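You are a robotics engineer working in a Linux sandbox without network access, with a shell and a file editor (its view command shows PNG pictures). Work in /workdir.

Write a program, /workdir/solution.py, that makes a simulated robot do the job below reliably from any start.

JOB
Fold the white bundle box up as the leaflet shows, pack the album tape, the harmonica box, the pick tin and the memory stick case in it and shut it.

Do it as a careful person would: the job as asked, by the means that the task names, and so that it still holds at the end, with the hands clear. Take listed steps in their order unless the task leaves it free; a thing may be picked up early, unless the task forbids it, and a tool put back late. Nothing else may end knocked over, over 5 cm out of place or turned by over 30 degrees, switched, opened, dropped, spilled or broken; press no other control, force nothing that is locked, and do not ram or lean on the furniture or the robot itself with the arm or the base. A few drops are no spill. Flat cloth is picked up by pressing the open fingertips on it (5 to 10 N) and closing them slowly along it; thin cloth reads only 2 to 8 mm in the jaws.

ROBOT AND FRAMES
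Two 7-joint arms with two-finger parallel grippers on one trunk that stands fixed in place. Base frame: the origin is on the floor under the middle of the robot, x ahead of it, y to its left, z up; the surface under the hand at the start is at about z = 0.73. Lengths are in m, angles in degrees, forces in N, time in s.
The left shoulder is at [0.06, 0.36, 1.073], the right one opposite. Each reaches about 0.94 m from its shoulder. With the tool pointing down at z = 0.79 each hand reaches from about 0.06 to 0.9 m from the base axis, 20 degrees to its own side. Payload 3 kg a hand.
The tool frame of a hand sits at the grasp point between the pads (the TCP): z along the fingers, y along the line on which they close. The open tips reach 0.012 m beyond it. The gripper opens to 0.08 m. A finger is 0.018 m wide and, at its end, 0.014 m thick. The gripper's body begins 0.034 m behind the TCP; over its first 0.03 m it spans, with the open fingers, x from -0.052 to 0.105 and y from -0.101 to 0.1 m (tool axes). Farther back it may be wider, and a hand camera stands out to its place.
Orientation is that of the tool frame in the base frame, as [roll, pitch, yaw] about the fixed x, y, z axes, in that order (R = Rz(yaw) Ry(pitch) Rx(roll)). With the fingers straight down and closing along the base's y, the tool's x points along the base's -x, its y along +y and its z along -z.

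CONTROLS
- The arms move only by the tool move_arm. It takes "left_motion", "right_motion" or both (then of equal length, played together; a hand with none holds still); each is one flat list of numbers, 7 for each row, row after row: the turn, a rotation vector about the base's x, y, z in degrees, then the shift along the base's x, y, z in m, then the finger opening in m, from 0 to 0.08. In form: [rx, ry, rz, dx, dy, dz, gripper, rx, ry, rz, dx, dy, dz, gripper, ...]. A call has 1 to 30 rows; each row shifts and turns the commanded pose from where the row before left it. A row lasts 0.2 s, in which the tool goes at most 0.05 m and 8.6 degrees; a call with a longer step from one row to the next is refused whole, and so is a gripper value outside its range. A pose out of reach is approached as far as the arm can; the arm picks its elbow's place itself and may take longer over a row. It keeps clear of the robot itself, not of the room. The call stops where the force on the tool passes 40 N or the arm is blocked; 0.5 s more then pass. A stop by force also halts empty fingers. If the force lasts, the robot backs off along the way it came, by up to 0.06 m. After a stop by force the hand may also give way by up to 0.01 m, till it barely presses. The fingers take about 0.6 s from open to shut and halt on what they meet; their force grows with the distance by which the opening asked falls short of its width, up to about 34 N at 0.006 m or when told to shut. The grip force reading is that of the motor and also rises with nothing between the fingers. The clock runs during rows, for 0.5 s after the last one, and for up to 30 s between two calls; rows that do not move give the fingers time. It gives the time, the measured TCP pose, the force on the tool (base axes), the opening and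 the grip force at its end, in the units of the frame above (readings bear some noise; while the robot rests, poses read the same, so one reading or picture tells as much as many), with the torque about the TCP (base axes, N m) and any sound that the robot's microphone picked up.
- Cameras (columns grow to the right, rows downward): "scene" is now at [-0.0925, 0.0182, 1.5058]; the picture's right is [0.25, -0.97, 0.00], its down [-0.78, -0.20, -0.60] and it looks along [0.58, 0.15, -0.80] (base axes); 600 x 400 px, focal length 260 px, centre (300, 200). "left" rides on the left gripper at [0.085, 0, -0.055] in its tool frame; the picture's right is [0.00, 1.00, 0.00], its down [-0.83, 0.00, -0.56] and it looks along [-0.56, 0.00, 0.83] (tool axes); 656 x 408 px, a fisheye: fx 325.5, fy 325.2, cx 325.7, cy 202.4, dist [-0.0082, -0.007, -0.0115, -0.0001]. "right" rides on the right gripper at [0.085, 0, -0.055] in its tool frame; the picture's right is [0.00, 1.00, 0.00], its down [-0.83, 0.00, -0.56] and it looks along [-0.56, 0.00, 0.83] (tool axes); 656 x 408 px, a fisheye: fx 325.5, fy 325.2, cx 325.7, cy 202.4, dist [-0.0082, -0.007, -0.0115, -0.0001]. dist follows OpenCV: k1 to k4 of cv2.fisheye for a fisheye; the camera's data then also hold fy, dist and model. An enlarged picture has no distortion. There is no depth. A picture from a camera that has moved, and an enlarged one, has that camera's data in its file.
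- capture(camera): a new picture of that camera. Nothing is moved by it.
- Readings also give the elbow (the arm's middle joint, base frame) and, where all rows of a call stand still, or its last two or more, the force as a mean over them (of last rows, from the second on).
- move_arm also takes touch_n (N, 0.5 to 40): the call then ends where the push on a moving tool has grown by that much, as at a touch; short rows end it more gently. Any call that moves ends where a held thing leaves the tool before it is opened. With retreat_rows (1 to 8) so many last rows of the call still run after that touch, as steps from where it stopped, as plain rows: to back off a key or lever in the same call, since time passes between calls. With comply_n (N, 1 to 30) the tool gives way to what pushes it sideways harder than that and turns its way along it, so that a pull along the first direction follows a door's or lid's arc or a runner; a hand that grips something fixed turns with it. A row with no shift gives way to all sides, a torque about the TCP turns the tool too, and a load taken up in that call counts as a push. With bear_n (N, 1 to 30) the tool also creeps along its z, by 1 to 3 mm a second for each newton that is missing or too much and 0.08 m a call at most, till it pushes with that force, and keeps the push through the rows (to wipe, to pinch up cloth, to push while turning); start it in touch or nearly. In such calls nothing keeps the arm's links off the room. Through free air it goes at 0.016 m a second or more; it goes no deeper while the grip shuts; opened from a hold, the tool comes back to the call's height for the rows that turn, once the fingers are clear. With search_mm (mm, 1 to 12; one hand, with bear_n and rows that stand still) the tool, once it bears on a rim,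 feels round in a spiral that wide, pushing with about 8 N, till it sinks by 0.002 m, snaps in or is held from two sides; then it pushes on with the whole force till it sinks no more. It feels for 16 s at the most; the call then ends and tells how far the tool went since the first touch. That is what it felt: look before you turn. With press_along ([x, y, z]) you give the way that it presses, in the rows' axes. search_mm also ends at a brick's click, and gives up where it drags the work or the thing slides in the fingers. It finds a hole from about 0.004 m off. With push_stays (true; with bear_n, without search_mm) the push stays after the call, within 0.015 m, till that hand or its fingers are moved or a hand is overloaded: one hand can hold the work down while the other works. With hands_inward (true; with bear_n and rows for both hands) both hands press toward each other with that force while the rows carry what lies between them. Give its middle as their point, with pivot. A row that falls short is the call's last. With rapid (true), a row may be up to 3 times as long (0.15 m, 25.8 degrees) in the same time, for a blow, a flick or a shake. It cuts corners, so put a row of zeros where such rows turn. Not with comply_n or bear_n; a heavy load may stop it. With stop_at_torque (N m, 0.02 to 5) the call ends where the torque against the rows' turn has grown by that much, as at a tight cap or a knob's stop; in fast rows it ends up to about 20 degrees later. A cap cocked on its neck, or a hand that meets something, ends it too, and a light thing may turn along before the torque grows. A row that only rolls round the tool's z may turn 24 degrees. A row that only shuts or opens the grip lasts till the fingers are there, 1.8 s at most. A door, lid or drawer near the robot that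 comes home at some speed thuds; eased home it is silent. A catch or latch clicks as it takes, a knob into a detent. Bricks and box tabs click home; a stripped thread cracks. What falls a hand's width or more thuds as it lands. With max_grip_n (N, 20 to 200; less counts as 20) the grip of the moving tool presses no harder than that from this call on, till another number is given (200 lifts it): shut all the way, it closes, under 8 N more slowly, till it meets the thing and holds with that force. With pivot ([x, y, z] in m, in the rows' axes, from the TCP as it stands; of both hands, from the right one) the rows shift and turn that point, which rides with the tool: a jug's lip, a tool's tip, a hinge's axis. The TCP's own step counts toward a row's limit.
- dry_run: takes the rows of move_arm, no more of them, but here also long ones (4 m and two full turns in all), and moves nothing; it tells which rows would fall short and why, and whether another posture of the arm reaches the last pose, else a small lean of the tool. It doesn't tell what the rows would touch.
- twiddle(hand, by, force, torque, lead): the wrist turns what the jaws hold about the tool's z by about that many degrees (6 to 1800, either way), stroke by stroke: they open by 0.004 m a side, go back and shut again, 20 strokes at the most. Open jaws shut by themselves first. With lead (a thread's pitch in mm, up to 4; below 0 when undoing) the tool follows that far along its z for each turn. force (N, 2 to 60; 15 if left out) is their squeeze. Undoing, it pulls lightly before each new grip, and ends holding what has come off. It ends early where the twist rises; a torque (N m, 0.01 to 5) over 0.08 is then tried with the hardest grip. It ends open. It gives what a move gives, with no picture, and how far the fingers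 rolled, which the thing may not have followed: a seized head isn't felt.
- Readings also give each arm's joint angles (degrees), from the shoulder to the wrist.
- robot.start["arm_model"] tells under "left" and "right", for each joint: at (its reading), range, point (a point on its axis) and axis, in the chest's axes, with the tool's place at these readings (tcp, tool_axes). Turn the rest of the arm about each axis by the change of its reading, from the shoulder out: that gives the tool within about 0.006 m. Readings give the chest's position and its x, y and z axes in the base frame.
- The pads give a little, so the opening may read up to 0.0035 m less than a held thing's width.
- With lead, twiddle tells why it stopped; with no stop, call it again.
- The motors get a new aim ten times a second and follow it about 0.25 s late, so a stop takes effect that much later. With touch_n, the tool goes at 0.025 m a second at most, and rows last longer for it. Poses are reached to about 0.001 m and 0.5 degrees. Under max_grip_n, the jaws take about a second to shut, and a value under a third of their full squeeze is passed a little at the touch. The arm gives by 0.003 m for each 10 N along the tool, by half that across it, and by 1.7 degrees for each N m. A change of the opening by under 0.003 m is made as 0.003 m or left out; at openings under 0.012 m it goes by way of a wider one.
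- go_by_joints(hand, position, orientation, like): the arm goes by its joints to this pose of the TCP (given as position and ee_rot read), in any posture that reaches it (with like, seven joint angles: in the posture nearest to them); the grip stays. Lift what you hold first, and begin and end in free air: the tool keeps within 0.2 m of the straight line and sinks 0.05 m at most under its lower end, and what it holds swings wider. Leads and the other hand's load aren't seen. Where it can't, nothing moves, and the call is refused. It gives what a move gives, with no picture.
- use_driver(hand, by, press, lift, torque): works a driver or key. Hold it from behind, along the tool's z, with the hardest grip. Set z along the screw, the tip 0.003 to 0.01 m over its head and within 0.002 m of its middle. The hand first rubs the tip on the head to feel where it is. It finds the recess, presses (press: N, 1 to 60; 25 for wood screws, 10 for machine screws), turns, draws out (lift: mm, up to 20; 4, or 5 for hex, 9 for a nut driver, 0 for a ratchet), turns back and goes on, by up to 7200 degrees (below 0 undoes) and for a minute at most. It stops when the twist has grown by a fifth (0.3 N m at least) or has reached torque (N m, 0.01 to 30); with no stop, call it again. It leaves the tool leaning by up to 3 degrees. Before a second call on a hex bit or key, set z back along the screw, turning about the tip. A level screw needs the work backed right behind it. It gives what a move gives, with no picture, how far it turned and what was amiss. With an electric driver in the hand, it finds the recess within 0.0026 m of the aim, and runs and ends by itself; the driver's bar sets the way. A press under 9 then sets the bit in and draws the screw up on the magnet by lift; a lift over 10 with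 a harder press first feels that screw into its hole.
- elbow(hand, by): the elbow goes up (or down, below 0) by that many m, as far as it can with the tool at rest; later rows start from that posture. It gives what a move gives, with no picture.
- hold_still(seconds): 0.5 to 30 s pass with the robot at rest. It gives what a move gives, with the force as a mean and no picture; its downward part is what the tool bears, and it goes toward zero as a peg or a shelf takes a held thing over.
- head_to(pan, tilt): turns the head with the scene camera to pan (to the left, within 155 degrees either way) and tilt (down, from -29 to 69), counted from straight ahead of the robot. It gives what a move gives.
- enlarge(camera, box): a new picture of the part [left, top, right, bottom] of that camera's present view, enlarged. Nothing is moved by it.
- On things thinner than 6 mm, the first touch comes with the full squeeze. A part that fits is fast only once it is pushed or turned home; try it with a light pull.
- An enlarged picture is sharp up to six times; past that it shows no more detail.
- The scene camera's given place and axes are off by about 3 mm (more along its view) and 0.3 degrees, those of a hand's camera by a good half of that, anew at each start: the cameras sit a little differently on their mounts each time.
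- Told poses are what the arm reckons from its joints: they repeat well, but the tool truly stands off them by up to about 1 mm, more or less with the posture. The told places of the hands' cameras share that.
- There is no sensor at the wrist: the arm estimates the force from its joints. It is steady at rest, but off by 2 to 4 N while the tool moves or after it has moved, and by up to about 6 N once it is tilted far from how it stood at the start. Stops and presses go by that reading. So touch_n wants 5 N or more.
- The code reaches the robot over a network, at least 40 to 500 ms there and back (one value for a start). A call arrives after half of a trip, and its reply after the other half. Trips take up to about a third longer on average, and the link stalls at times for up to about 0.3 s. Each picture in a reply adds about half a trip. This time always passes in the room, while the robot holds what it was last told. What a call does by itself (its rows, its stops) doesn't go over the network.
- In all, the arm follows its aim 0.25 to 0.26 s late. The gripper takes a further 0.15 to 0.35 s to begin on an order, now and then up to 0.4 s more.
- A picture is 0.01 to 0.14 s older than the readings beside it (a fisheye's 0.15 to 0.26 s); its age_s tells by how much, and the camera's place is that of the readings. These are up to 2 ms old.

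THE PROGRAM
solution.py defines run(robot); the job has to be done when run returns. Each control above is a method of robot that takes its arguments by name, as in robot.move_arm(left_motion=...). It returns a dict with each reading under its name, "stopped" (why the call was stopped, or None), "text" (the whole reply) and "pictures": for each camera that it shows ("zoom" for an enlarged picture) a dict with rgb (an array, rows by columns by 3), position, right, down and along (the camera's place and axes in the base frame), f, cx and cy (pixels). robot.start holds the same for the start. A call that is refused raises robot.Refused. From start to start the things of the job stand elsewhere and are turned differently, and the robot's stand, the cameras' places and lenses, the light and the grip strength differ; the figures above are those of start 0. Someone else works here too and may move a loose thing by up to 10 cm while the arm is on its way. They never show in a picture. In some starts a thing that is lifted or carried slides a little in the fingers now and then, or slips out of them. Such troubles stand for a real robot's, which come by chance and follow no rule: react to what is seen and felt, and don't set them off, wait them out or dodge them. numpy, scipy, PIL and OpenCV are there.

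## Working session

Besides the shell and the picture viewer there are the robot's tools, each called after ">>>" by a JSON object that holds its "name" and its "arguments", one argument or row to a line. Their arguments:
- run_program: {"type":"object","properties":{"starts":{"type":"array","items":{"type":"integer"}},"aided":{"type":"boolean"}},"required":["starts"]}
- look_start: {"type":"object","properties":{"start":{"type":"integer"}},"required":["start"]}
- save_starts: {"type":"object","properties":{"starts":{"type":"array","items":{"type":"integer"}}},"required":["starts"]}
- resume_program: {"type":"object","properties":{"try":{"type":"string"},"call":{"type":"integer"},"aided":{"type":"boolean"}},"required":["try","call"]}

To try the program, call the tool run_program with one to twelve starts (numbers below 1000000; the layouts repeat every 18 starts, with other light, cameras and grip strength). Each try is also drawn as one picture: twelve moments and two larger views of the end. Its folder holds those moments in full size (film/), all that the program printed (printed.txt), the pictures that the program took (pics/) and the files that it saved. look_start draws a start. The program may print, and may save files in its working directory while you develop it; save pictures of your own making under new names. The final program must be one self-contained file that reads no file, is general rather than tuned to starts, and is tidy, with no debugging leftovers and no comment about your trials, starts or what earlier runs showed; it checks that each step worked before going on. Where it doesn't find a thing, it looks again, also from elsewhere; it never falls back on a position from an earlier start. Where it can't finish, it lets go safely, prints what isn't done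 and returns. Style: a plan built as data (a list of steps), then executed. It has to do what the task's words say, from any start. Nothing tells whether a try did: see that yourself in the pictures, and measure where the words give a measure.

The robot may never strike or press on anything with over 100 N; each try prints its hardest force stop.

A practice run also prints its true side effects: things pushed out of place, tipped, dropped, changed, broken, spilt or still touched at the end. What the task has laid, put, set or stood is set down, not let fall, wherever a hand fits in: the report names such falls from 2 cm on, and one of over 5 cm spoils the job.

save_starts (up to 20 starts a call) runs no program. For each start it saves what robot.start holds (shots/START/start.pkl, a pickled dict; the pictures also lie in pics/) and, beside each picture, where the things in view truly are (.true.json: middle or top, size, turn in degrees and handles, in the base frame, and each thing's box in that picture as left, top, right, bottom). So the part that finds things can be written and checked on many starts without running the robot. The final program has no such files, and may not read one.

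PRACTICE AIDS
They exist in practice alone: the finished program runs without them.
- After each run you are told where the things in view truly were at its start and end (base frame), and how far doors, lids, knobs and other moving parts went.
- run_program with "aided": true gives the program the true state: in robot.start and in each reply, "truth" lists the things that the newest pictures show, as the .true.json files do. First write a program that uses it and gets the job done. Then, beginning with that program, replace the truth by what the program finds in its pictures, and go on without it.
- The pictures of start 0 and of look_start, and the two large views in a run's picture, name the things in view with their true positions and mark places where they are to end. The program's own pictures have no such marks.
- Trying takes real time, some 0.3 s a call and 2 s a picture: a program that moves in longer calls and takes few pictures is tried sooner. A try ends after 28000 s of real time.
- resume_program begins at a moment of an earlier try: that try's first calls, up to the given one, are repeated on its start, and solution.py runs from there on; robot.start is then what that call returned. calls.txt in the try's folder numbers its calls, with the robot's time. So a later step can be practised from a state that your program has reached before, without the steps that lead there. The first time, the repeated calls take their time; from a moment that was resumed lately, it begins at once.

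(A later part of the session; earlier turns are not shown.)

```bash
cd /workdir/dev; cat src/f_arms.py; sed -n 1,330p src/g_job.py
```

```text
# ---------------------------------------------------------------- the arms

HANDS = ("left", "right")
TIP = 12.5        # from the TCP to the fingertips
FINGER = 13.0     # thickness of a fingertip
RIM = 9.0         # half of its width

Pose = namedtuple("Pose", "point rot opening")
Place = namedtuple("Place", "x y yaw")


def hand_rot(camera, lean_u=0.0, lean_v=0.0):
    """Fingers down, the hand's camera toward that heading, the wrist leaning toward +u and +v."""
    return turn("y", lean_u) * turn("x", -lean_v) * turn("z", camera) * turn("x", 180)


def at(point, rot, opening, x=0.0, y=0.0, depth=0.0):
    """The pose that brings a spot of the fingers (tool x and y, depth behind the tips) to the point."""
    return Pose(np.array(point, float) - rot.apply([x, y, TIP - depth]), rot, opening)


def low(point, rot, opening, x=0.0, y=0.0):
    """Like at(), but the point's height is that of the fingertips' lowest corner."""
    pose = at(point, rot, opening, x, y)
    up = rot.inv().apply([0, 0, 1])
    pose.point[2] = point[2] - TIP * up[2] + RIM * abs(up[0]) + (opening / 2 + FINGER) * abs(up[1])
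    return pose


def to_table(pose, place):
    heading = turn("z", place.yaw)
    return Pose(heading.apply(pose.point) + (place.x, place.y, 0), heading * pose.rot, pose.opening)


def to_box(pose, place):
    back = turn("z", -place.yaw)
    return Pose(back.apply(pose.point - (place.x, place.y, 0)), back * pose.rot, pose.opening)


def difference(start, goal):
    """The turn (a rotation vector) and the shift from one pose to another."""
    return (goal.rot * start.rot.inv()).as_rotvec(degrees=True), goal.point - start.point


def between(start, goal, row, rows):
    """The pose after so many rows. The opening changes in steps that the gripper can follow."""
    spin, shift = difference(start, goal)
    change = goal.opening - start.opening
    steps = np.clip(abs(change) // 4, 1, rows)
    return Pose(start.point + shift * row / rows, Rotation.from_rotvec(spin * row / rows, degrees=True) * start.rot,
                start.opening + change * np.ceil(row * steps / rows) / steps)


def posture(hand, pose, elbow):
    """Joint angles that about reach the pose, with the elbow swung to the left by that angle."""
    sign, upper_arm, forearm = -1 if hand == "left" else 1, 326, 393
    way = pose.point + pose.rot.apply([0, 0, -207]) - (60, -360 * sign, 1073 - TABLE_Z)
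    way[:2] -= 88 * unit(way[:2])
    span = min(np.linalg.norm(way), 700)
    bearing, rise, lift, bend = np.degrees([
        np.arctan2(way[1], way[0]), np.arcsin(unit(way)[2]),
        np.arccos((upper_arm ** 2 + span ** 2 - forearm ** 2) / (2 * upper_arm * span)),
        np.arccos((span ** 2 - upper_arm ** 2 - forearm ** 2) / (2 * upper_arm * forearm))])
    upper = Rotation.from_rotvec(-elbow * unit(way), degrees=True) * turn("ZY", [bearing, 75.4 - rise - lift])
    wrist = (upper * turn("y", bend + 26.7)).inv() * pose.rot
    joints = np.r_[upper.as_euler("ZYZ", degrees=True), bend + 26.7, wrist.as_euler("ZYZ", degrees=True)]
    joints[::2] *= sign
    joints[6] = (joints[6] + 209) % 360 - 209
    return joints.tolist()


class Arms:
    """Moves the hands through poses in the box's frame, which lies at self.place."""

    def __init__(self, robot):
        self.robot, self.reading, self.place = robot, robot.start, Place(0, 0, 0)
        self.told = {hand: self.measured(hand) for hand in HANDS}
        self.aims = dict(self.told)
        self.clicks = 0

    def measured(self, hand):
        return Pose(1000 * np.array(self.reading[f"{hand}_position"]) - (0, 0, TABLE_Z),
                    turn("xyz", self.reading[f"{hand}_ee_rot"]), 1000 * self.reading[f"{hand}_opening"])

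    def pose(self, hand):
        return to_box(self.measured(hand), self.place)

    def aim(self, hand):
        return to_box(self.aims[hand], self.place)

    def force(self, hand):
        return turn("z", -self.place.yaw).apply(self.reading[f"{hand}_force"])

    def note(self, reply):
        self.reading = reply
        self.clicks += " ".join(re.findall(r"heard:.*", reply["text"])).count("click")

    def wait(self, seconds):
        self.note(self.robot.hold_still(seconds=seconds))

    def move(self, left=None, right=None, **manner):
        """Takes each hand to its pose, or through its list of poses, side by side."""
        paths = {hand: [path] if isinstance(path, Pose) else path
                 for hand, path in zip(HANDS, (left, right)) if path is not None}
        self.follow({hand: [to_table(pose, self.place) for pose in path] for hand, path in paths.items()}, **manner)

    def slide(self, hands, goal, step):
        """Moves the box's frame to the goal, and these hands with it."""
        places = [Place(*place) for place in np.linspace(self.place, goal, 7)[1:]]
        self.follow({hand: [to_table(self.aim(hand), place) for place in places] for hand in hands},
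                    step=step, spin=3, hold=1)
        self.place = goal

    def follow(self, paths, step=35, spin=8, hold=0, carrying=False, **guard):
        """Goes at most step mm and spin degrees a row, and then rests for hold rows."""
        rows, last = [], self.told
        for leg in range(max(map(len, paths.values()))):
            goal = {**self.aims, **{hand: path[min(leg, len(path) - 1)] for hand, path in paths.items()}}
            count = 1
            for hand in HANDS:
                angle, way = map(np.linalg.norm, difference(last[hand], goal[hand]))
                grip = abs(goal[hand].opening - last[hand].opening)
                count = max(count, int(np.ceil(max(way / step, angle / spin, grip / 22))))
            rows += [{hand: between(last[hand], goal[hand], row + 1, count) for hand in HANDS}
                     for row in range(count)]
            last = goal
        self.aims = last
        try:
            self.play(rows + [last] * hold, carrying, step < 10 and not guard, guard)
        except Trouble:
            self.aims.update({hand: self.told[hand] for hand in paths})
            raise

    def has_strayed(self, hand, aim):
        """Whether a hand stands farther off its aim than the force explains, as after passing close by the trunk."""
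        return np.linalg.norm(self.measured(hand).point - aim.point) > 5 + np.linalg.norm(self.force(hand))

    def play(self, rows, carrying, slow, guard):
        """Sends the rows.

        They go on after a near miss, after card has sprung from the fingers, and after one jolt in slow work.
        """
        halts = jolts = 0
        while rows:
            count = int(np.ceil(len(rows) / np.ceil(len(rows) / 30)))
            self.send(rows[:count], guard)
            short = re.search(r"out of reach.*", self.reading["text"])
            stop = self.reading["stopped"] or short and short[0]
            row = min(count, int((re.search(r"row (\d+)", stop or "") or (0, count))[1])) - 1
            astray = [hand for hand in HANDS if stop or self.has_strayed(hand, rows[row][hand])]
            self.told = {hand: self.measured(hand)._replace(opening=aim.opening) if hand in astray else aim
                         for hand, aim in rows[row].items()}
            if not astray:
                rows = rows[count:]
                continue
            halts += 1
            if self.reading["stopped"]:
                jolts += "left the tool" not in stop
                harmless, rows = not carrying and jolts <= slow, rows[row:]
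            else:
                harmless = all(np.linalg.norm(self.told[hand].point - rows[row][hand].point) < 20 for hand in HANDS)
                rows = rows[row + 1:] or [rows[row]] * (halts == 1)
            if not harmless or halts > 8:
                raise Trouble((stop or "a hand does not get there").split(" (the readings")[0])
            rows[:1] = [{hand: between(self.told[hand], goal[hand], k, 3) for hand in HANDS}
                        for goal in rows[:1] for k in (1, 2, 3)]

    def send(self, rows, guard):
        motions = {}
        for hand in HANDS:
            path = [self.told[hand]] + [row[hand] for row in rows]
            numbers = np.array([np.r_[np.concatenate(difference(a, b)), np.clip(b.opening, 0, 80)]
                                for a, b in zip(path, path[1:])])
            motions[f"{hand}_motion"] = (numbers / (1, 1, 1, 1000, 1000, 1000, 1000)).ravel().tolist()
        self.note(self.robot.move_arm(**motions, **guard))

    def swing(self, hand, pose, elbow):
        """Goes to a pose in free air by the joints, with the elbow swung to the left by that angle."""
        goal = to_table(pose, self.place)
        try:
            self.note(self.robot.go_by_joints(
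                hand=hand, position=((goal.point + (0, 0, TABLE_Z)) / 1000).tolist(),
                orientation=goal.rot.as_euler("xyz", degrees=True).tolist(), like=posture(hand, goal, elbow)))
            self.told[hand] = self.measured(hand)._replace(opening=self.told[hand].opening)
        except self.robot.Refused:
            pass
        self.follow({hand: [goal]})


# ---------------------------------------------------------------- the job

HAND_AT = {FAR: "left", NEAR: "right"}
BACK, FRONT = 1, -1
OVER_BACK, OVER_FRONT = hand_rot(90, 0, 12), hand_rot(270, 0, -12)

Pair = namedtuple("Pair", "name hinge width bite_v view_v squeeze twist sweep_v stagger spread stop elbow bend rest")
SIDES = Pair("side", 106.5, 51.0, 50, -125, 20, -20, 0, 28, 76, (103.5, 3), 32, 140, 82)
WINGS = Pair("wing", 102.0, 42.5, 210, 175, 18, -25, 228, 5, 28, (102.5, -1), 20, 168, 92)
# A rising panel's angle, the push on it (N) and the hand's lean, which keeps the floor from lifting.
SWEEP = [(28, 14, 2), (40, 11, -4), (55, 9, -8), (70, 7, -10), (90, 6, -9), (110, 6, 0),
         (125, 6, 7), (140, 6, 10), (155, 8, 13), (168, 10, 13)]


def require(condition, complaint):
    if not condition:
        raise Unfinished(complaint)


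def stations(table):
    """Where the box is to lie for each part of the work. Near the robot it goes closer to the leaflet."""
    cramped = np.interp(table.leaflet, (640, 680), (1, 0))
    wings_x = min(table.leaflet - 160 + 24 * cramped, table.edge + 254)
    wings_yaw = np.interp(wings_x, (500, 520, 590), (23, 34, 40))
    return {"fold": Place(min(table.leaflet - 230 + 11 * cramped, table.edge + 185), table.board + 240, 2 * cramped),
            "wings": Place(wings_x, table.board + 121 + wings_yaw, wings_yaw),
            "pack": Place(np.clip(510, table.edge + 125, table.leaflet - 135), table.board + 125, 5)}


def upright(spot, z, opening):
    """A hand that points straight down, with its TCP over that spot."""
    return Pose(np.r_[spot, z], hand_rot(180), opening)


def pad(side, u, v, z, lean, opening, twist=0):
    """The pad of the outer finger, facing the box's middle from that side."""
    rot = hand_rot(180 - 90 * side + twist, side * lean)
    return low((side * u, v, z), rot, opening, RIM * np.sign(twist), opening / 2)


def flank(pair, side, u, z, lean=4):
    """Both fingers' narrow faces, facing the box's middle from that side."""
    return low((side * u, pair.sweep_v + side * pair.stagger, z), hand_rot(180, side * lean), pair.spread, side * RIM)


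def on_panel(pair, angle, push):
    """Where a flank has to aim to bear on a rising panel with that push (N)."""
    if angle <= 95:
        return (pair.hinge + pair.width * cos(angle) + 1.5 * sin(angle) - push / 2.1,
                max(1, pair.width * sin(angle) - 1.5 * cos(angle) - 7.5))
    radius = pair.width - np.interp(angle, (140, 168), (8.5, 19))
    return (pair.hinge + radius * cos(angle) + (1.5 - push / 2.3) * sin(angle),
            1.5 + radius * sin(angle) - (1.5 - push / 2.8) * cos(angle))


def at_ear(side, end, angle, rise=0, gap=0):
    """The outer finger behind an ear that is turned in by that angle.

    At the ear nearest to the left shoulder the hand leans away from it, for the elbow's sake.
    """
    outward, opening, past = (np.interp(angle, *ends) for ends in (
        ((60, 120), (5, -5)), ((60, 120), (36, 14)), ((70, 110), (0, FINGER))))
    u = 108 - 44 * sin(angle) + (1.5 + gap) * cos(angle) - past
    v = 83.3 + 44 * cos(angle) + (1.5 + gap) * sin(angle)
    if (side, end) == (NEAR, BACK):
        outward, opening, rise = -15, 80, rise + 15
    rot = hand_rot(180 - 90 * end, side * outward, end * 12)
    return at((side * u, end * v, 19 + rise), rot, opening, -RIM, side * end * opening / 2)


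def palm(u, z, roll, opening=10):
    """The underside of the left gripper's body, laid across the box's back end."""
    return at((u, 89, z), hand_rot(90, roll, 12), opening, depth=46.5)


def trailing(v, z, opening, lean, u=0):
    """The pad of the right hand's finger that faces the lid."""
    return at((u, v, z), hand_rot(180, 0, -lean), opening, y=-opening / 2)


def leading(v, z, opening, lean, thickness=0.0):
    """The pad (or, with its thickness, the back) of the right hand's finger nearest to the lid."""
    return at((0, v, z), hand_rot(180, 0, -lean), opening, y=opening / 2 + thickness)


def side_grip(z, opening, tilt=0, v=-25, lean=12):
    """The right hand's fingers on both faces of the near side, tilting the box about its front edge."""
    front, raised = np.array([0, -88, 0]), turn("x", tilt)
    return Pose(front + raised.apply((-106.5, v, z) - front), raised * hand_rot(270, 0, -lean), opening)


def flap_pad(v, z, lean, opening, depth=16, u=10):
    """The pad of the left hand's finger that is farthest from the front wall."""
    return at((u, v, z), hand_rot(180, 0, lean), opening, y=opening / 2, depth=depth)


def lifter(v, z, lean=33, opening=0, depth=22, u=10):
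    """The back of the left hand's finger that is nearest to the front wall."""
    return at((u, v, z), hand_rot(180, 0, lean), opening, y=-opening / 2 - FINGER - 0.17 * depth, depth=depth)


def lid_end(angle, radius=215):
    """The lid's end, when it swings with the back wall about the floor's edge."""
    return 86.5 + radius * cos(angle), 1.5 + radius * sin(angle)


def straddle(lean, v=87, z=40):
    """The open left hand astride the box's back edge: one pad behind the back wall, one on the lid."""
    return flap_pad(v, z, lean, 80, 0, 0)


def tucker(v, z):
    """The right fingers' narrow faces, facing the lid."""
    return at((0, v, z), hand_rot(270, 0, -23), 60, -RIM)


class Job:
    def __init__(self, robot):
        self.robot, self.arms = robot, Arms(robot)
        self.box, self.stations, self.goods, self.white = {}, {}, {}, {}
        self.grip, self.hemmed_in, self.corrections = None, set(), Counter()

    # -------- looking

    def picture(self, camera, white=None):
        return Picture(camera, self.robot.capture(camera=camera)["pictures"][camera], white)

    def adopt(self, state):
        self.box = state
        self.arms.place = Place(state["x"], state["y"], state["yaw"])

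    def pictures(self, cameras):
        """New pictures of the resting scene, without the fingers."""
        time.sleep(0.3)
        pictures = [self.picture(camera) for camera in cameras]
        for picture in pictures:
            if picture.camera in HANDS:
                picture.hide_fingers(self.arms.pose(picture.camera).opening)
        return pictures

    def look(self, cameras, creases=(), afresh=False):
        """Measures the box's place and these creases, starting from the angles given for them.

        A crease that the pictures do not show keeps its former angle.
        """
        pictures, creases, before = self.pictures(cameras), dict(creases), self.arms.place
        guess = {**self.box, **before._asdict(), **creases}
        fit = fit_creases(pictures, guess, creases, afresh)
        if not fit.convincing:
            sought = seek_box(pictures, guess, 128, 40, PLACE_SPREADS)
            if sought.merit > fit.merit + 30:
                fit = fit_creases(pictures, sought.state, creases, afresh)
        if fit.agreeing < 35:
            raise Trouble("the box is not seen")
        self.adopt({**fit.state, **{name: self.box.get(name, 0) for name in creases if fit.doubt[name] > 5}})
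        if not afresh and not self.lies_at(before, 25):
            raise Trouble("the box has moved")
        return fit

    def check(self, cameras, creases=()):
        """Like look(), where the hands hide too much of the box to better what is known of its place."""
        place = self.arms.place
        self.look(cameras, creases)
        self.arms.place = place

    def shows(self, goal):
        """Whether each of these creases was last seen folded by at least its angle."""
        return all(self.box.get(name, 0) >= angle for name, angle in goal.items())

    def find_blank(self):
        """Finds the blank, if need be with the head turned and the hands elsewhere; then the table and the goods."""
        for pan in (None, 10, 35, -15):
            if pan is not None:
                self.robot.head_to(pan=pan, tilt=52)
                self.arms.move(*(upright((520, y + 5 * pan), 310, 80) for y in (420, -200)))
            pictures = self.pictures(CAMERAS)
            spreads = {**PLACE_SPREADS, **mount_spreads(CAMERAS)}
            fit = seek_box(pictures, {"x": 520, "y": 150, "yaw": 0}, 200, 60, spreads)
            if fit.convincing:
                break
        else:
            raise Trouble("the blank is not seen")
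        table = survey_table(pictures[0], fit.state)
        for good in GOODS:
            guess = Found((table.edge + table.leaflet) / 2, table.board - 140, 20, FELT, 0, 0)
            self.goods[good] = fit_good(pictures[0], fit.state, good, guess, 270, self.goods.items(), good.faces[:1])[1]
        self.adopt(fit.state)
        self.stations = stations(table)

    def calibrate(self):
        """Finds how the cameras sit on their mounts, from two views of the blank with each hand."""
        pictures = self.pictures(CAMERAS)
        self.white = {picture.camera: picture.white for picture in pictures}
        self.reach_edges(SIDES)
        fit = fit_box(pictures + self.pictures(HANDS), self.box, {**PLACE_SPREADS, **mount_spreads(CAMERAS)})
        if not fit.convincing:
            raise Trouble("the views of the blank do not agree")
        self.adopt(fit.state)

    # -------- moving the box

    def elbow_out(self, most):
        """How far the left elbow swings out to clear the right arm; less where the table ends close by."""
        return self.roomy(19, most * np.interp(self.stations["fold"].y, (115, 250), (0.55, 1)))

    def roomy(self, tight, wide):
        """A measure that is kept tight where the right hand has to work close to the left shoulder."""
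        return np.interp(self.stations["fold"].x, (415, 455), (tight, wide))

    def lies_at(self, place, within):
        """Whether the box lies within so many mm of the place, and within a third as many degrees."""
        miss = np.subtract(self.arms.place, place)
        return np.hypot(miss[0], miss[1]) < within and abs(miss[2]) < within / 3

    def drag_blank(self):
        def fingers(z):
            return low((70, 160, z), hand_rot(180, 0, 10), 0), low((-20, -105, z), hand_rot(180), 0)

        for _ in range(5):
            self.arms.move(*fingers(130))
            self.look(CAMERAS, afresh=True)
            if self.lies_at(self.stations["fold"], 7):
                return
            self.arms.move(*fingers(12))
            self.arms.move(*fingers(-1), step=2)
            self.arms.slide(HANDS, self.stations["fold"], 3.5)
        raise Trouble("the blank does not follow the fingers")

    def keep_blank_square(self):
        if self.lies_at(self.stations["fold"], 24):
            return
        if self.shows({"near side": 68}):
            self.slide_box("fold")
            self.release_near_side()
        else:
            self.drag_blank()

    def take_near_side(self, v=-25, lean=12):
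        self.arms.move(right=[side_grip(z, 30, 0, v, lean) for z in (130, 40)])
        self.arms.move(right=side_grip(40, 0, 0, v, lean), hold=3)
        if not 1.2 < self.arms.pose("right").opening < 8:
            raise Trouble("the near side is not between the fingers")

    def release_near_side(self):
        pose = self.arms.aim("right")._replace(opening=30)
        self.arms.move(right=[pose, pose, pose._replace(point=pose.point + (0, 0, 90))])

    def slide_box(self, station):
        self.take_near_side()
        self.arms.slide(["right"], self.stations[station], 9)

    # -------- sides and wings

    def start_crease(self, pair, side):
        """Clamps the blank between two pads, one of which lifts its edge till the crease takes a set."""
        arms, edge = self.arms, pair.hinge + pair.width
        biter, holder = HAND_AT[side], HAND_AT[-side]
        opening, lean = 76 if pair is SIDES else 46, 1.5
        if pair is SIDES and side == NEAR:
            opening, lean = self.roomy(74, 46), self.roomy(3.5, 1.5)

        def pads(u, z, other_u, other_z):
            return {biter: pad(side, u, pair.bite_v, z, 3.5, opening),
                    holder: pad(-side, other_u, pair.bite_v, other_z, lean, 80, pair.twist)}

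        arms.move(**pads(edge + 13, 30, edge + 13, 30))
        arms.move(**pads(edge + 11, 5, edge + 11, 5), step=10)
        arms.move(**pads(edge + 3.5, 1.5, edge + 3.5, 1.5), step=3)
        arms.move(**pads(edge + 3, -2, edge + 3, -1), step=2, hold=1)
        arms.move(**pads(edge - 4, -2, edge - 4, -1), step=3, hold=1)
        u, other_u = (abs(arms.pose(hand).point[0] - pads(0, 0, 0, 0)[hand].point[0]) for hand in (biter, holder))
        u, shortening = u - 7, 0
        arms.move(**pads(u, -2, other_u - 5, -6.5), step=2, hold=1)
        for z in pair.width * np.array([0.18, 0.3, 0.41, 0.51]):
            u += shortening - np.clip((pair.squeeze - side * arms.force(biter)[0]) / 1.8, -3, 3)
            shortening = pair.width - np.sqrt(pair.width ** 2 - (z + 1) ** 2)
            u -= shortening
            arms.move(**pads(u, z, other_u - 5, -6.5), step=2, hold=1)
        arms.move(**pads(edge - 2.5, pair.width / 3, other_u - 5, -4), step=3)
        arms.move(**pads(edge + 1, pair.width / 3, other_u, 0), step=3)
        arms.move(**pads(edge + 13, 12, edge + 13, 8), step=4)
        arms.move(**pads(edge + 13, 40, edge + 13, 40))
        if side == NEAR:
            arms.move(right=self.beside_near_edge(pair, pair.view_v, 50))
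        self.look(CAMERAS, {f"{SIDE_NAME[side]} {pair.name}": 9})

    def beside_near_edge(self, pair, v, z, twist=0):
        return pad(NEAR, pair.hinge + pair.width + self.roomy(10, 30), v, z, self.roomy(0, 8), 60, twist)

    def reach_sides(self):
        self.keep_blank_square()
        self.reach_edges(SIDES)

    def reach_edges(self, pair):
        edge = pair.hinge + pair.width
        self.arms.swing("left", pad(FAR, edge + 13, pair.bite_v, 85, 3.5, 76), self.elbow_out(pair.elbow))
        self.arms.swing("right", self.beside_near_edge(pair, pair.bite_v - 90, 85, pair.twist), -5)
        self.arms.move(right=self.beside_near_edge(pair, pair.bite_v, 50, pair.twist))

    def turn_hands(self, pair):
        """Turns the hands from their pads to their flanks."""
        edge = pair.hinge + pair.width
        self.arms.move([pad(FAR, edge + 12, pair.bite_v, 70, 3.5, 76), flank(pair, FAR, edge + 12, 70)],
                       [self.beside_near_edge(pair, pair.sweep_v - 70, 45),
                        flank(pair, NEAR, edge + 6, 45, self.roomy(0, 6))])

    def raise_panel(self, pair, side):
        """One hand sweeps a panel up and far over, while the other backs the box low on the opposite side."""
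        arms, edge = self.arms, pair.hinge + pair.width
        name, opposite = (f"{SIDE_NAME[way]} {pair.name}" for way in (side, -side))
        standing = self.box[opposite] > 60
        stop, height, tilt, clear = (*pair.stop, 19, 28) if standing else (edge - 1, 3, 0, 7)

        def flanks(spot, back, z=height):
            return flank(pair, side, *spot), flank(pair, -side, stop + back, z, tilt)

        def go(path, **manner):
            arms.move(**dict(zip((HAND_AT[side], HAND_AT[-side]), map(list, zip(*path)))), **manner)

        start = max(22, self.box[name] + 8)
        go([flanks((edge + 6, 55, 0), clear, 60), flanks((edge + 6, 12, 0), clear, 12)])
        go([flanks((edge + 5, 3, 0), min(clear, 9), 3), flanks((*on_panel(pair, start - 8, 8), 2), -4)], step=4)
        go([flanks((*on_panel(pair, angle, push), lean), -push / 2.1)
            for angle, push, lean in SWEEP if start <= angle <= pair.bend], step=4, spin=3)
        arms.wait(5)
        go([*(flanks((*on_panel(pair, angle, 0), 7), 2, 3) for angle in (140, 110)),
            flanks((pair.hinge + 20, pair.width - 8), 9, 4), flanks((edge - 12, pair.width - 8), clear, 8),
            flanks((edge - 12, 70), clear, 60)], step=12)
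```

```bash
cd /workdir/dev; sed -n 330,720p src/g_job.py; cat src/h_plan.py
```

```text
            flanks((edge - 12, 70), clear, 60)], step=12)
        go([flanks((pair.hinge - 5, 100), clear, 60)])
        self.look(CAMERAS, {name: pair.rest})

    # -------- ears and front wall

    def hold_floor(self):
        self.arms.move(flank(SIDES, FAR, 135, 110), low((-120, -120, 100), hand_rot(180), 60))
        self.keep_blank_square()
        self.arms.move(low((80, 140, 120), hand_rot(180), 60))
        self.arms.swing("left", low((40, 130, 120), OVER_BACK, 36), self.elbow_out(22))
        self.arms.swing("right", low((0, -80, 110), OVER_FRONT, 80), -5)
        self.look(CAMERAS)
        self.arms.move(right=[low((0, -50, z), OVER_FRONT, 80) for z in (90, 10)])
        self.arms.move(right=low((0, -50, -5), OVER_FRONT, 80), step=4)

    def fold_ear(self, side, end):
        hand, top, rise = ("left", 168, 62) if end == BACK else ("right", 164, 95)
        name = f"{SIDE_NAME[side]} {'back' if end == BACK else 'front'} ear"
        self.arms.move(**{hand: [at_ear(side, end, 0, 60, 17), at_ear(side, end, 0, 0, 17)]})
        self.arms.move(**{hand: [at_ear(side, end, angle) for angle in (*range(0, 141, 20), top)]}, step=9, hold=5)
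        self.arms.move(**{hand: [*(at_ear(side, end, angle) for angle in (140, 115, 90)),
                                 at_ear(side, end, 80, 13, 6), at_ear(side, end, 80, 55, 12),
                                 at_ear(side, end, 80, rise, -15)]}, step=25)
        self.look([hand, "scene"], {name: 87, f"{SIDE_NAME[side]} side": 66 if end == BACK else 90})

    def hold_sides(self):
        """Lays the left gripper's body on the back ears, which holds both sides upright and the box down."""
        def prop(u, z):
            return low((u, -45, z), OVER_FRONT, 0, y=-FINGER)

        arms = self.arms
        arms.move([palm(20, 110, 5), palm(20, 72, 5)])
        arms.move([palm(20, 67, 5), palm(10, 62, 5), palm(0, 56, 5), palm(-1, 52, 5)], step=4)
        arms.move(right=[low((0, -50, 8), OVER_FRONT, 80), low((0, -45, 85), OVER_FRONT, 60),
                         prop(-138, 85), prop(-138, 38)])
        arms.move(right=prop(-108, 42), step=7)
        arms.move([palm(-1, 50, 2.5), palm(-1, 43, 0, 30)], [prop(-108, 42), prop(-120, 42)], step=3, spin=1.5)
        arms.move(right=[prop(-125, 90), low((-30, -130, 110), OVER_FRONT, 36)])
        self.look(["right", "scene"], {"far side": 90, "near side": 90})
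        require(self.shows({"far side": 83, "near side": 83}), "the sides are not upright")

    def raise_front(self):
        arms = self.arms
        arms.move(right=[trailing(-205, 90, 80, 3), trailing(-203, 8, 80, 3)])
        arms.move(right=[trailing(v, z, 80, 3) for v, z in (
            (-200, -0.5), (-188, -0.5), (-186, 12), (-179.5, 24), (-170, 33))], step=3, hold=1)
        arms.move(right=[trailing(-186, 24, 80, 3), trailing(-200, 10, 80, 8), trailing(-200, 2.5, 80, 10)], step=6)
        arms.move(right=[trailing(*spot) for spot in (
            (-190, 3, 80, 12), (-186, 8, 80, 20), (-181, 18, 80, 25), (-172, 32, 80, 28), (-155, 48, 80, 28),
            (-130, 62, 70, 20), (-108, 68, 45, 10))], step=4, spin=4, hold=2)
        arms.move(right=[trailing(-150, 75, 45, 10), trailing(-170, 100, 30, 10), leading(-180, 100, 0, 10, FINGER)])
        self.look(["right", "scene"], {"front": 31, "inner": 17})

    def fold_front_over(self):
        """Pushes the front wall upright and its inner half down, till the tabs meet the floor."""
        arms = self.arms
        arms.clicks = 0
        arms.move(right=leading(-180, 55, 0, 15, FINGER))
        arms.move(right=[leading(*spot, FINGER) for spot in (
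            (-150, 60, 0, 18), (-122, 68, 0, 20), (-95, 75, 20, 20))], step=8)
        arms.move(right=[leading(*spot, FINGER) for spot in ((-78, 76, 30, 20), (-66, 73, 30, 20), (-55.5, 66, 30, 20))]
                  + [leading(*spot) for spot in (
                      (-56, 55, 38, 15), (-46, 49, 46, 10), (-36, 42, 56, 5), (-39.7, 26.7, 52, 0), (-47.8, 17, 44, -2),
                      (-56, 10.5, 36, -4), (-64, 10, 27, -5))], step=4, spin=5, hold=2)
        require(arms.pose("right").opening < 32, "the inner wall is not down")

    def lock_tabs(self):
        """Squeezes the double wall. Rolling the hand lifts the tabs over the floor; the palm then seats them."""
        def squeeze(lean, by=10.0, z=12):
            opening = arms.pose("right").opening
            arms.move(right=trailing(-88.5, z, opening, lean)._replace(opening=opening - by), step=2, spin=2.5, hold=2)

        arms = self.arms
        for lean in (-3, 5, 12, 20, 12, 5, 0) * 7:
            squeeze(lean)
            if lean == 0 and not arms.clicks:
                squeeze(0, -1.5, 10)
                squeeze(0, -1, -4 if arms.pose("right").opening < 13 else 8)
            if arms.clicks:
                break
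        require(arms.clicks, "the tabs do not click home")
        for by, z in ((10, 12), (-1.5, 10), (-1, -3)):
            squeeze(0, by, z)
        arms.wait(4)
        arms.move(right=[leading(-76, 12, 14, 0), leading(-68, 12, 30, 0), leading(-68, 90, 30, 0)], step=15)
        arms.move([palm(-1, 58, 0, 30), palm(0, 170, 0, 30)])
        arms.move(low((60, 160, 150), OVER_BACK, 30), side_grip(130, 30))
        self.box.update(top=88, inner=92)
        self.look(CAMERAS, {"front": 90})

    def go_to_wings(self):
        self.arms.move(low((110, 180, 170), OVER_BACK, 30), side_grip(130, 30))
        self.slide_box("wings")

    # -------- flap and back wall

    def go_to_packing(self):
        self.arms.move(low((130, 260, 160), hand_rot(180), 30), side_grip(130, 30))
        self.look(CAMERAS)
        self.slide_box("pack")

    def fold_flap(self):
        def pinch(swing, bend=113, opening=0, back=0):
            v, z = lid_end(swing, 214 - 3 * min(1, swing / 50))
            return flap_pad(v + (43 + back) * cos(bend), z + (43 + back) * sin(bend), 90 - bend, opening)

        arms = self.arms
        arms.swing("left", flap_pad(340, 110, 20, 80), 0)
        self.look(CAMERAS)
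        arms.move([flap_pad(373, 60, 35, 80), flap_pad(373, 22, 35, 80)])
        arms.move(right=side_grip(40, 0, 6), spin=1.5, hold=1)
        arms.move(flap_pad(343, 22, 35, 80), step=10)
        arms.move(right=[side_grip(40, 0), side_grip(36, 0)], step=2, spin=1.5)
        arms.move([flap_pad(300 + 43 * cos(bend), z + 43 * sin(bend), lean, opening) for bend, z, lean, opening in (
            (0, 22, 35, 30), (20, 16, 32, 16), (45, 8, 26, 8), (70, 1, 20, 0), (90, 1, 0, 0), (113, 1, -23, 0))],
            step=5, spin=4, hold=2)
        arms.move([pinch(swing) for swing in (10, 25, 42, 58)], step=14, hold=10)
        arms.move([pinch(35), pinch(24, 100), pinch(24, 100, 20), pinch(24, 95, 40, 35), lifter(345, 120, 25)], step=18)
        self.look(["left", "scene"], {"back": 12, "lid": 5, "flap": 58})
        require(self.lid_reach()[0] > 8, "the lid does not stand off the table")

    def lid_reach(self):
        """The angle and the radius at which the lid's end stands over the floor's back edge."""
        back, lid = self.box["back"], self.box["back"] + self.box["lid"]
        v, z = 51 * cos(back) + 163 * cos(lid), 51 * sin(back) + 163 * sin(lid)
        return np.degrees(np.arctan2(z, v)), np.hypot(v, z) + 1.5

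    def raise_back(self):
        arms, start = self.arms, self.lid_reach()[0]
        v, z = lid_end(max(11.5, start - 1))
        arms.move([lifter(v + 50, z + 70, 25), lifter(v + 38, z), lifter(v + 3, z)], side_grip(36, 0))
        arms.move([lifter(*lid_end(swing)) for swing in np.linspace(start + 7, 102, 7)], step=16, hold=1)
        arms.move([*(lifter(*lid_end(swing)) for swing in (80, 60, 45)), lifter(295, 150), lifter(295, 200, 15)],
                  step=25)
        self.look(CAMERAS, {"back": 35, "lid": 8})

    # -------- packing

    def see_good(self, good, camera="right", span=130, stay=0.0, least=0.9):
        """Looks for a thing within span of where it was last seen, and tells whether it is there."""
        time.sleep(0.3)
        picture, found = self.picture(camera, self.white[camera]), self.goods[good]
        others = [(other, self.goods[other]) for other in GOODS[:GOODS.index(good)]]
        for _ in range(2):
            score, found = fit_good(picture, self.box, good, found, span, others, stay=stay)
            floor = self.floor_under(good, found, picture)
            if score < 0.8 or floor == found.floor:
                break
            found, span = found._replace(floor=floor), 30
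        if score >= least:
            self.goods[good] = found
        return score >= least

    def floor_under(self, good, found, picture):
        if np.all(abs(self.in_box(corners(good, found).mean(0)))[:2] < (106, 86)):
            return CARD
        around = corners(good._replace(length=good.length + 30),
                         found._replace(width=found.width + 30, floor=0, height=0))
        return 0 if is_table(picture.colours(picture.pixels(around, self.box))).mean() > 0.7 else FELT

    def in_box(self, points):
        return to_box(Pose(points, Rotation.identity(), 0), self.arms.place).point

    def find_good(self, good):
        """Looks down on a thing. If it is not where it was, it is sought from high over the box and the board."""
        for least in (1.1, 0.85):
            for rise in (70, 20):
                self.hover(good, rise)
                if self.see_good(good, least=least):
                    return
            for camera, u, v in (("right", 40, -100), ("right", 0, -300), ("right", -150, -250), ("scene", -100, -420)):
                self.arms.move(right=upright((u, v), 250, 60))
                if self.see_good(good, camera, 330, least=least):
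                    return
        raise Trouble(f"the {good.name} is not seen")

    def over(self, good, z, opening):
        """The right hand ready to grip a thing, at that height over the table."""
        found = self.goods[good]
        heading = (found.yaw - 140) % 180 + 140
        return to_box(Pose(np.array([found.x, found.y, z]), hand_rot(heading), opening), self.arms.place)

    def hover(self, good, rise):
        found = self.goods[good]
        z = TIP + max(62, found.floor + found.height + 20) + rise
        spare = 9 if found.floor == CARD or good in self.hemmed_in else 22
        self.arms.move(right=self.over(good, z, min(80, found.width + spare)))

    def come_over(self, good):
        """Brings the open hand close over a thing, and makes sure that the thing is still there."""
        for _ in range(5):
            before = self.goods[good]
            self.hover(good, 0)
            if not self.see_good(good, stay=0.2):
                self.find_good(good)
            elif np.hypot(*np.subtract(self.goods[good], before)[:2]) < 6:
                return
        raise Trouble(f"the {good.name} is not seen clearly")

    def descend(self, good):
        """Brings the fingers down beside a thing, and gives the TCP's height over its underside.

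        If they meet something next to it, a shallow bite will do; else the next try is narrower, or turned.
        """
        arms, found = self.arms, self.goods[good]
        grip = TIP + (found.height - 20 if found.height > 40 else found.height / 2 - 1)
        try:
            arms.move(right=self.over(good, found.floor + grip, arms.aim("right").opening), step=5, touch_n=9)
        except Trouble:
            grip = arms.pose("right").point[2] + 1.5 - found.floor
            if grip > TIP + found.height - 4:
                self.hemmed_in.add(good)
                self.goods[good] = found._replace(yaw=found.yaw + 60 * (good is TIN))
                raise
            arms.move(right=self.over(good, found.floor + grip, arms.aim("right").opening))
        return grip

    def pick(self, good):
        """Grips a thing from above and lifts it."""
        arms, found, grip = self.arms, self.goods[good], self.descend(good)
        arms.move(right=self.over(good, found.floor + grip, found.width - 8), hold=3)
        if abs(arms.pose("right").opening - found.width) > 4:
            raise Trouble(f"the {good.name} is not between the fingers")
        self.grip = (good, grip)
        arms.move(right=self.over(good, 71 + grip, found.width - 8), step=20, carrying=True)

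    def carry_over(self, good, v):
        """Brings the held thing over the box. Gives u and v for the hand, allowing for a slide in the fingers."""
        arms, width, grip = self.arms, self.goods[good].width, self.grip[1]
        spot, way = np.array([good.u, v]), np.array([cos(good.camera), sin(good.camera)])
        midway = spot if good is TIN else spot - (spot @ way + 10) * way
        arms.move(right=Pose(np.r_[midway, 71 + grip], hand_rot(good.camera), width - 8), step=25, carrying=True)
        if arms.pose("right").opening < width - 4:
            raise Trouble(f"the {good.name} has slipped out")
        self.check(["left", "scene"])
        if good is TIN:
            return spot
        slid = near_end(self.picture("right", self.white["right"]), self.box, good,
                        arms.measured("right").point - (0, 0, grip), arms.place.yaw + good.camera) - good.length / 2
        return spot - way * (slid if 3 < abs(slid) < 0.39 * good.length else 0)

    def lower(self, good, pose):
        """Lowers the held thing till it stands, at the pose or on something a little higher."""
        try:
            self.arms.move(right=pose, step=5, spin=2, carrying=True, touch_n=9)
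        except Trouble:
            if self.arms.pose("right").point[2] > pose.point[2] + 26:
                raise
        x, y, _ = self.arms.measured("right").point
        self.goods[good] = self.goods[good]._replace(x=x, y=y, yaw=self.arms.place.yaw + good.camera, floor=CARD)
        self.grip = None

    def set_down(self, good):
        arms, width, grip = self.arms, self.goods[good].width, self.grip[1]
        pose = Pose(np.r_[self.carry_over(good, good.v), 69 + grip], hand_rot(good.camera), width - 8)
        arms.move(right=pose, carrying=True)
        self.lower(good, pose._replace(point=pose.point - (0, 0, 69 - CARD)))
        arms.move(right=arms.aim("right")._replace(opening=width + 7), hold=2)
        arms.move(right=pose._replace(point=pose.point + (0, 0, 40), opening=width + 7), step=15)

    def lay_down(self, good):
        """Stands the tape aslant in the box, lowers it onto its face with one finger and slides it forward."""
        def slanting(z, lean, opening=self.goods[good].width - 8):
            return at((u, 5, z), hand_rot(180, 0, -lean), opening, y=-self.goods[good].width / 2, depth=TIP - grip)

        arms, grip = self.arms, self.grip[1]
        u = self.carry_over(good, 13)[0]
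        arms.move(right=slanting(69, 3), carrying=True)
        self.lower(good, slanting(CARD - 0.5, 21))
        arms.move(right=slanting(CARD, 21, 70), hold=1)
        arms.move(right=trailing(-53, 26, 70, 8, u), step=4, spin=3)
        arms.move(right=upright((u, -10), 90, 70))
        self.push_home(good, good.u, 7)

    def push_home(self, good, u, v):
        """Pushes the flat tape to its place with the fingertips, for there is no room to grip it in the box."""
        pushes = [((u + 69, v), (good.u + 63, v), 30)] if u > good.u + 5 else []
        pushes += [((min(u, good.u), min(v + 58, 65)), (min(u, good.u), good.v + 45), 0)] if v > good.v + 5 else []
        for start, end, opening in pushes:
            clear = end + 5 * unit(np.subtract(start, end))
            self.arms.move(right=upright(start, 90, opening))
            self.arms.move(right=upright(start, 27, opening), step=5, touch_n=9)
            self.arms.move(right=upright(end, 25, opening), step=6)
            self.arms.move(right=[upright(clear, z, opening) for z in (30, 110)])
        self.arms.move(right=upright((good.u, good.v), 130, 60))

    def is_packed(self, good):
        u, v, z = self.in_box(corners(good, self.goods[good])).T
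        return abs(u).max() < 103 and v.min() > -74 and v.max() < 84 and z.max() < 50

    def pack(self, good):
        """Brings a thing into the box. Two tries are made to better a place that leaves the others little room."""
        self.find_good(good)
        for _ in range(3):
            found, packed = self.goods[good], self.is_packed(good)
            u, v, _ = self.in_box(corners(good, found).mean(0))
            if packed and (np.hypot(u - good.u, v - good.v) < 10 or self.corrections[good] == 2):
                break
            self.corrections[good] += packed
            if packed and good is TAPE and abs(sin(found.yaw - self.arms.place.yaw)) < 0.4:
                self.push_home(good, u, v)
            else:
                self.come_over(good)
                self.pick(good)
                (self.lay_down if self.goods[good].height > 40 else self.set_down)(good)
            if not self.see_good(good, span=60):
                self.find_good(good)
        require(self.is_packed(good), f"the {good.name} does not lie in the box")

    # -------- shutting

    def swing_lid(self):
        """Swings the back wall upright and the lid half over the box, which the right hand holds meanwhile."""
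        def on_lid(angle, radius):
            return lifter(86.5 - radius * sin(angle) + 1.5 * cos(angle), 52.5 + radius * cos(angle) + 1.5 * sin(angle),
                          33, 80, 0, 0)

        arms = self.arms
        arms.move(lifter(310, 190, 20, 80, u=0), side_grip(130, 30, 0, -50, 28))
        self.look(CAMERAS, {name: self.box[name] for name in ("back", "lid")})
        self.take_near_side(-50, 28)
        (start, radius), creased = self.lid_reach(), self.box["lid"] > 25
        ends = [lid_end(swing, radius) for swing in np.linspace(np.clip(start - 9, 21, 80), 122 if creased else 100, 7)]
        arms.move(lifter(ends[0][0] + 24, ends[0][1] - 3, 33, 80, u=0), side_grip(36, 0, 0, -50, 28))
        arms.move([lifter(*end, 33, 80, u=0) for end in ends], step=16, hold=1)
        arms.move([on_lid(45, 150), on_lid(47, 102)] if creased else [on_lid(30, 130), on_lid(42, 102)], step=10)
        arms.move(right=side_grip(42, 20, 0, -50, 28), hold=2)
        arms.move(right=[side_grip(80, 20, 0, -80, 28), Pose(np.array([-100, -190, 110]), hand_rot(270, 0, -20), 60),
                         tucker(-170, 110)], step=25)
        arms.move(on_lid(55, 82), step=6)

    def lower_lid(self):
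        """Brings the flap over the front wall. The box may slide off the rear pad; tucking pushes it back there."""
        self.swing_lid()
        self.arms.move([straddle(33, 95), straddle(33)], step=6, spin=3, hold=1)
        self.check(["right", "scene"], {"back": 90, "lid": 63})
        if not self.shows({"back": 78, "lid": 50}):
            raise Trouble("the lid is not over the box")

    def tuck_flap(self, rise):
        """Bends the flap in over the front wall and lowers the lid. Tells whether both hands got there freely."""
        arms = self.arms
        arms.move(right=[tucker(-135, 128), tucker(-102, 124 + rise)], step=15)
        arms.move(right=[tucker(-88, 106 + rise), tucker(-66, 91 + rise)], step=4)
        arms.move(straddle(23), tucker(-67.5, 73), step=3, spin=1.5, hold=1)
        if arms.pose("right").point[1] > arms.aim("right").point[1] - 7:
            arms.move(straddle(16), tucker(-74, 67), step=3, spin=1.5, hold=1)
            if arms.force("left")[2] < 13:
                return True
        arms.move(straddle(33), tucker(-120, 80), step=8, spin=3)
        return False

    def shut_lid(self):
        arms = self.arms
        if not any(self.tuck_flap(rise) for rise in (0, 6, -5)):
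            raise Trouble("the flap does not go behind the front wall")
        arms.move(right=tucker(-110, 70), step=8)
        arms.move([straddle(10), straddle(7.5)], step=3, spin=1.5, hold=5)
        arms.move([straddle(10, 94, 50), straddle(10, 120, 160)], [tucker(-115, 70), tucker(-170, 150)], step=15)
        self.look(CAMERAS, {"back": 90, "lid": 90})

    # -------- after trouble

    def let_go(self):
        """Puts back what is held, opens the fingers and draws both hands up; if that fails, away from the robot."""
        arms = self.arms
        held, self.grip = self.grip, None
        if held and arms.pose("right").opening > self.goods[held[0]].width - 4:
            (good, grip), pose = held, arms.aim("right")
            found = self.goods[good]
            with suppress(Trouble, self.robot.Refused):
                pose.point[2] = 71 + grip
                arms.move(right=[pose, self.over(good, 71 + grip, pose.opening)], step=20, carrying=True)
                arms.move(right=self.over(good, found.floor + grip, pose.opening), step=5, touch_n=9)
        for hand, ahead in (("right", 0), ("left", 0), ("right", 50), ("left", 0)):
            pose = arms.measured(hand)
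            if pose.point[2] < 170:
                opened = pose._replace(opening=min(80, pose.opening + 10))
                drawn = pose.point + pose.rot.apply([0, 0, -50]) + (ahead, 0, 0)
                with suppress(Trouble, self.robot.Refused):
                    arms.follow({hand: [opened, opened, opened._replace(point=drawn),
                                        opened._replace(point=np.r_[drawn[:2], max(drawn[2], 190)])]}, step=15)

    def look_afresh(self, creases):
        """Brings both hands high over the box, and finds it and the angles of these creases again."""
        self.arms.swing("left", upright((70, 250), 250, 60), 0)
        self.arms.swing("right", upright((-30, -130), 210, 60), 0)
        self.look(CAMERAS, {name: self.box.get(name, 0) for name in creases}, afresh=True)


# ---------------------------------------------------------------- the plan

# A goal names creases and the least angles that they have to show. A step or stage is skipped where
# its goal is already met. A stage is begun anew when one of its steps breaks off.
Step = namedtuple("Step", "what action arguments goal", defaults=[(), {}])
Stage = namedtuple("Stage", "what goal steps")

PLAN = [
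    Stage("look round", {}, [
        Step("find the blank and the goods", Job.find_blank)]),
    Stage("lay the blank ready", {}, [
        Step("lay the blank square", Job.drag_blank),
        Step("calibrate the cameras", Job.calibrate)]),
    Stage("raise the sides", {"far side": 68, "near side": 68}, [
        Step("reach the sides", Job.reach_sides),
        Step("start the far side's crease", Job.start_crease, (SIDES, FAR), {"far side": 5}),
        Step("start the near side's crease", Job.start_crease, (SIDES, NEAR), {"near side": 5}),
        Step("turn the hands", Job.turn_hands, (SIDES,)),
        Step("raise the far side", Job.raise_panel, (SIDES, FAR), {"far side": 68}),
        Step("raise the near side", Job.raise_panel, (SIDES, NEAR), {"near side": 68})]),
    Stage("fold the ears in and lock the front wall over them", {"front": 84}, [
        Step("hold the floor down", Job.hold_floor),
        Step("fold the near back ear", Job.fold_ear, (NEAR, BACK), {"near back ear": 75}),
        Step("fold the far back ear", Job.fold_ear, (FAR, BACK), {"far back ear": 75}),
        Step("hold the sides upright", Job.hold_sides),
        Step("fold the near front ear", Job.fold_ear, (NEAR, FRONT), {"near front ear": 75}),
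        Step("fold the far front ear", Job.fold_ear, (FAR, FRONT), {"far front ear": 75}),
        Step("raise the front wall", Job.raise_front, (), {"front": 18}),
        Step("fold the front wall over", Job.fold_front_over),
        Step("lock its tabs", Job.lock_tabs)]),
    Stage("fold the lid's wings", {"far wing": 80, "near wing": 80}, [
        Step("bring the lid within reach", Job.go_to_wings),
        Step("let go of the box", Job.release_near_side),
        Step("reach the wings", Job.reach_edges, (WINGS,)),
        Step("start the far wing's crease", Job.start_crease, (WINGS, FAR), {"far wing": 5}),
        Step("start the near wing's crease", Job.start_crease, (WINGS, NEAR), {"near wing": 5}),
        Step("turn the hands", Job.turn_hands, (WINGS,)),
        Step("raise the far wing", Job.raise_panel, (WINGS, FAR), {"far wing": 80}),
        Step("raise the near wing", Job.raise_panel, (WINGS, NEAR), {"near wing": 80})]),
    Stage("fold the lid's flap and raise the back wall", {"flap": 45, "back": 22}, [
        Step("bring the box to the goods", Job.go_to_packing),
        Step("fold the flap", Job.fold_flap, (), {"flap": 45}),
        Step("raise the back wall", Job.raise_back, (), {"back": 22}),
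        Step("let go of the box", Job.release_near_side)]),
    *(Stage(f"pack the {good.name}", {}, [Step(f"pack the {good.name}", Job.pack, (good,))]) for good in GOODS),
    Stage("shut the lid", {"back": 84, "lid": 85}, [
        Step("swing the lid over the box", Job.lower_lid),
        Step("tuck the flap in and press the lid home", Job.shut_lid)]),
]


def take_step(job, step):
    """Takes a step, and takes it again if it has run its course without result."""
    if step.goal and job.shows(step.goal):
        return
    for _ in range(3):
        try:
            step.action(job, *step.arguments)
            require(job.shows(step.goal), "the card has sprung back")
            return
        except Unfinished as complaint:
            print(f"{step.what}: {complaint}")
    raise Trouble(f"could not {step.what}")


def perform(job, stage):
    """Works through a stage, and tells whether it got done. Whatever goes wrong, the hands let go safely."""
    creases = {name for part in (stage, *stage.steps) for name in part.goal}
    for attempt in range(4):
        try:
            if attempt and job.stations:
                job.look_afresh(sorted(creases))
                if stage.goal and job.shows(stage.goal):
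                    return True
            for step in stage.steps:
                take_step(job, step)
            if job.shows(stage.goal):
                return True
        except Exception as trouble:
            print(f"{stage.what}: {trouble}")
        job.let_go()
    return False


def run(robot):
    job = Job(robot)
    for number, stage in enumerate(PLAN):
        if not perform(job, stage):
            print("Not done: " + "; ".join(rest.what for rest in PLAN[number:]))
            return
    print("The box is folded, packed and shut.")
```

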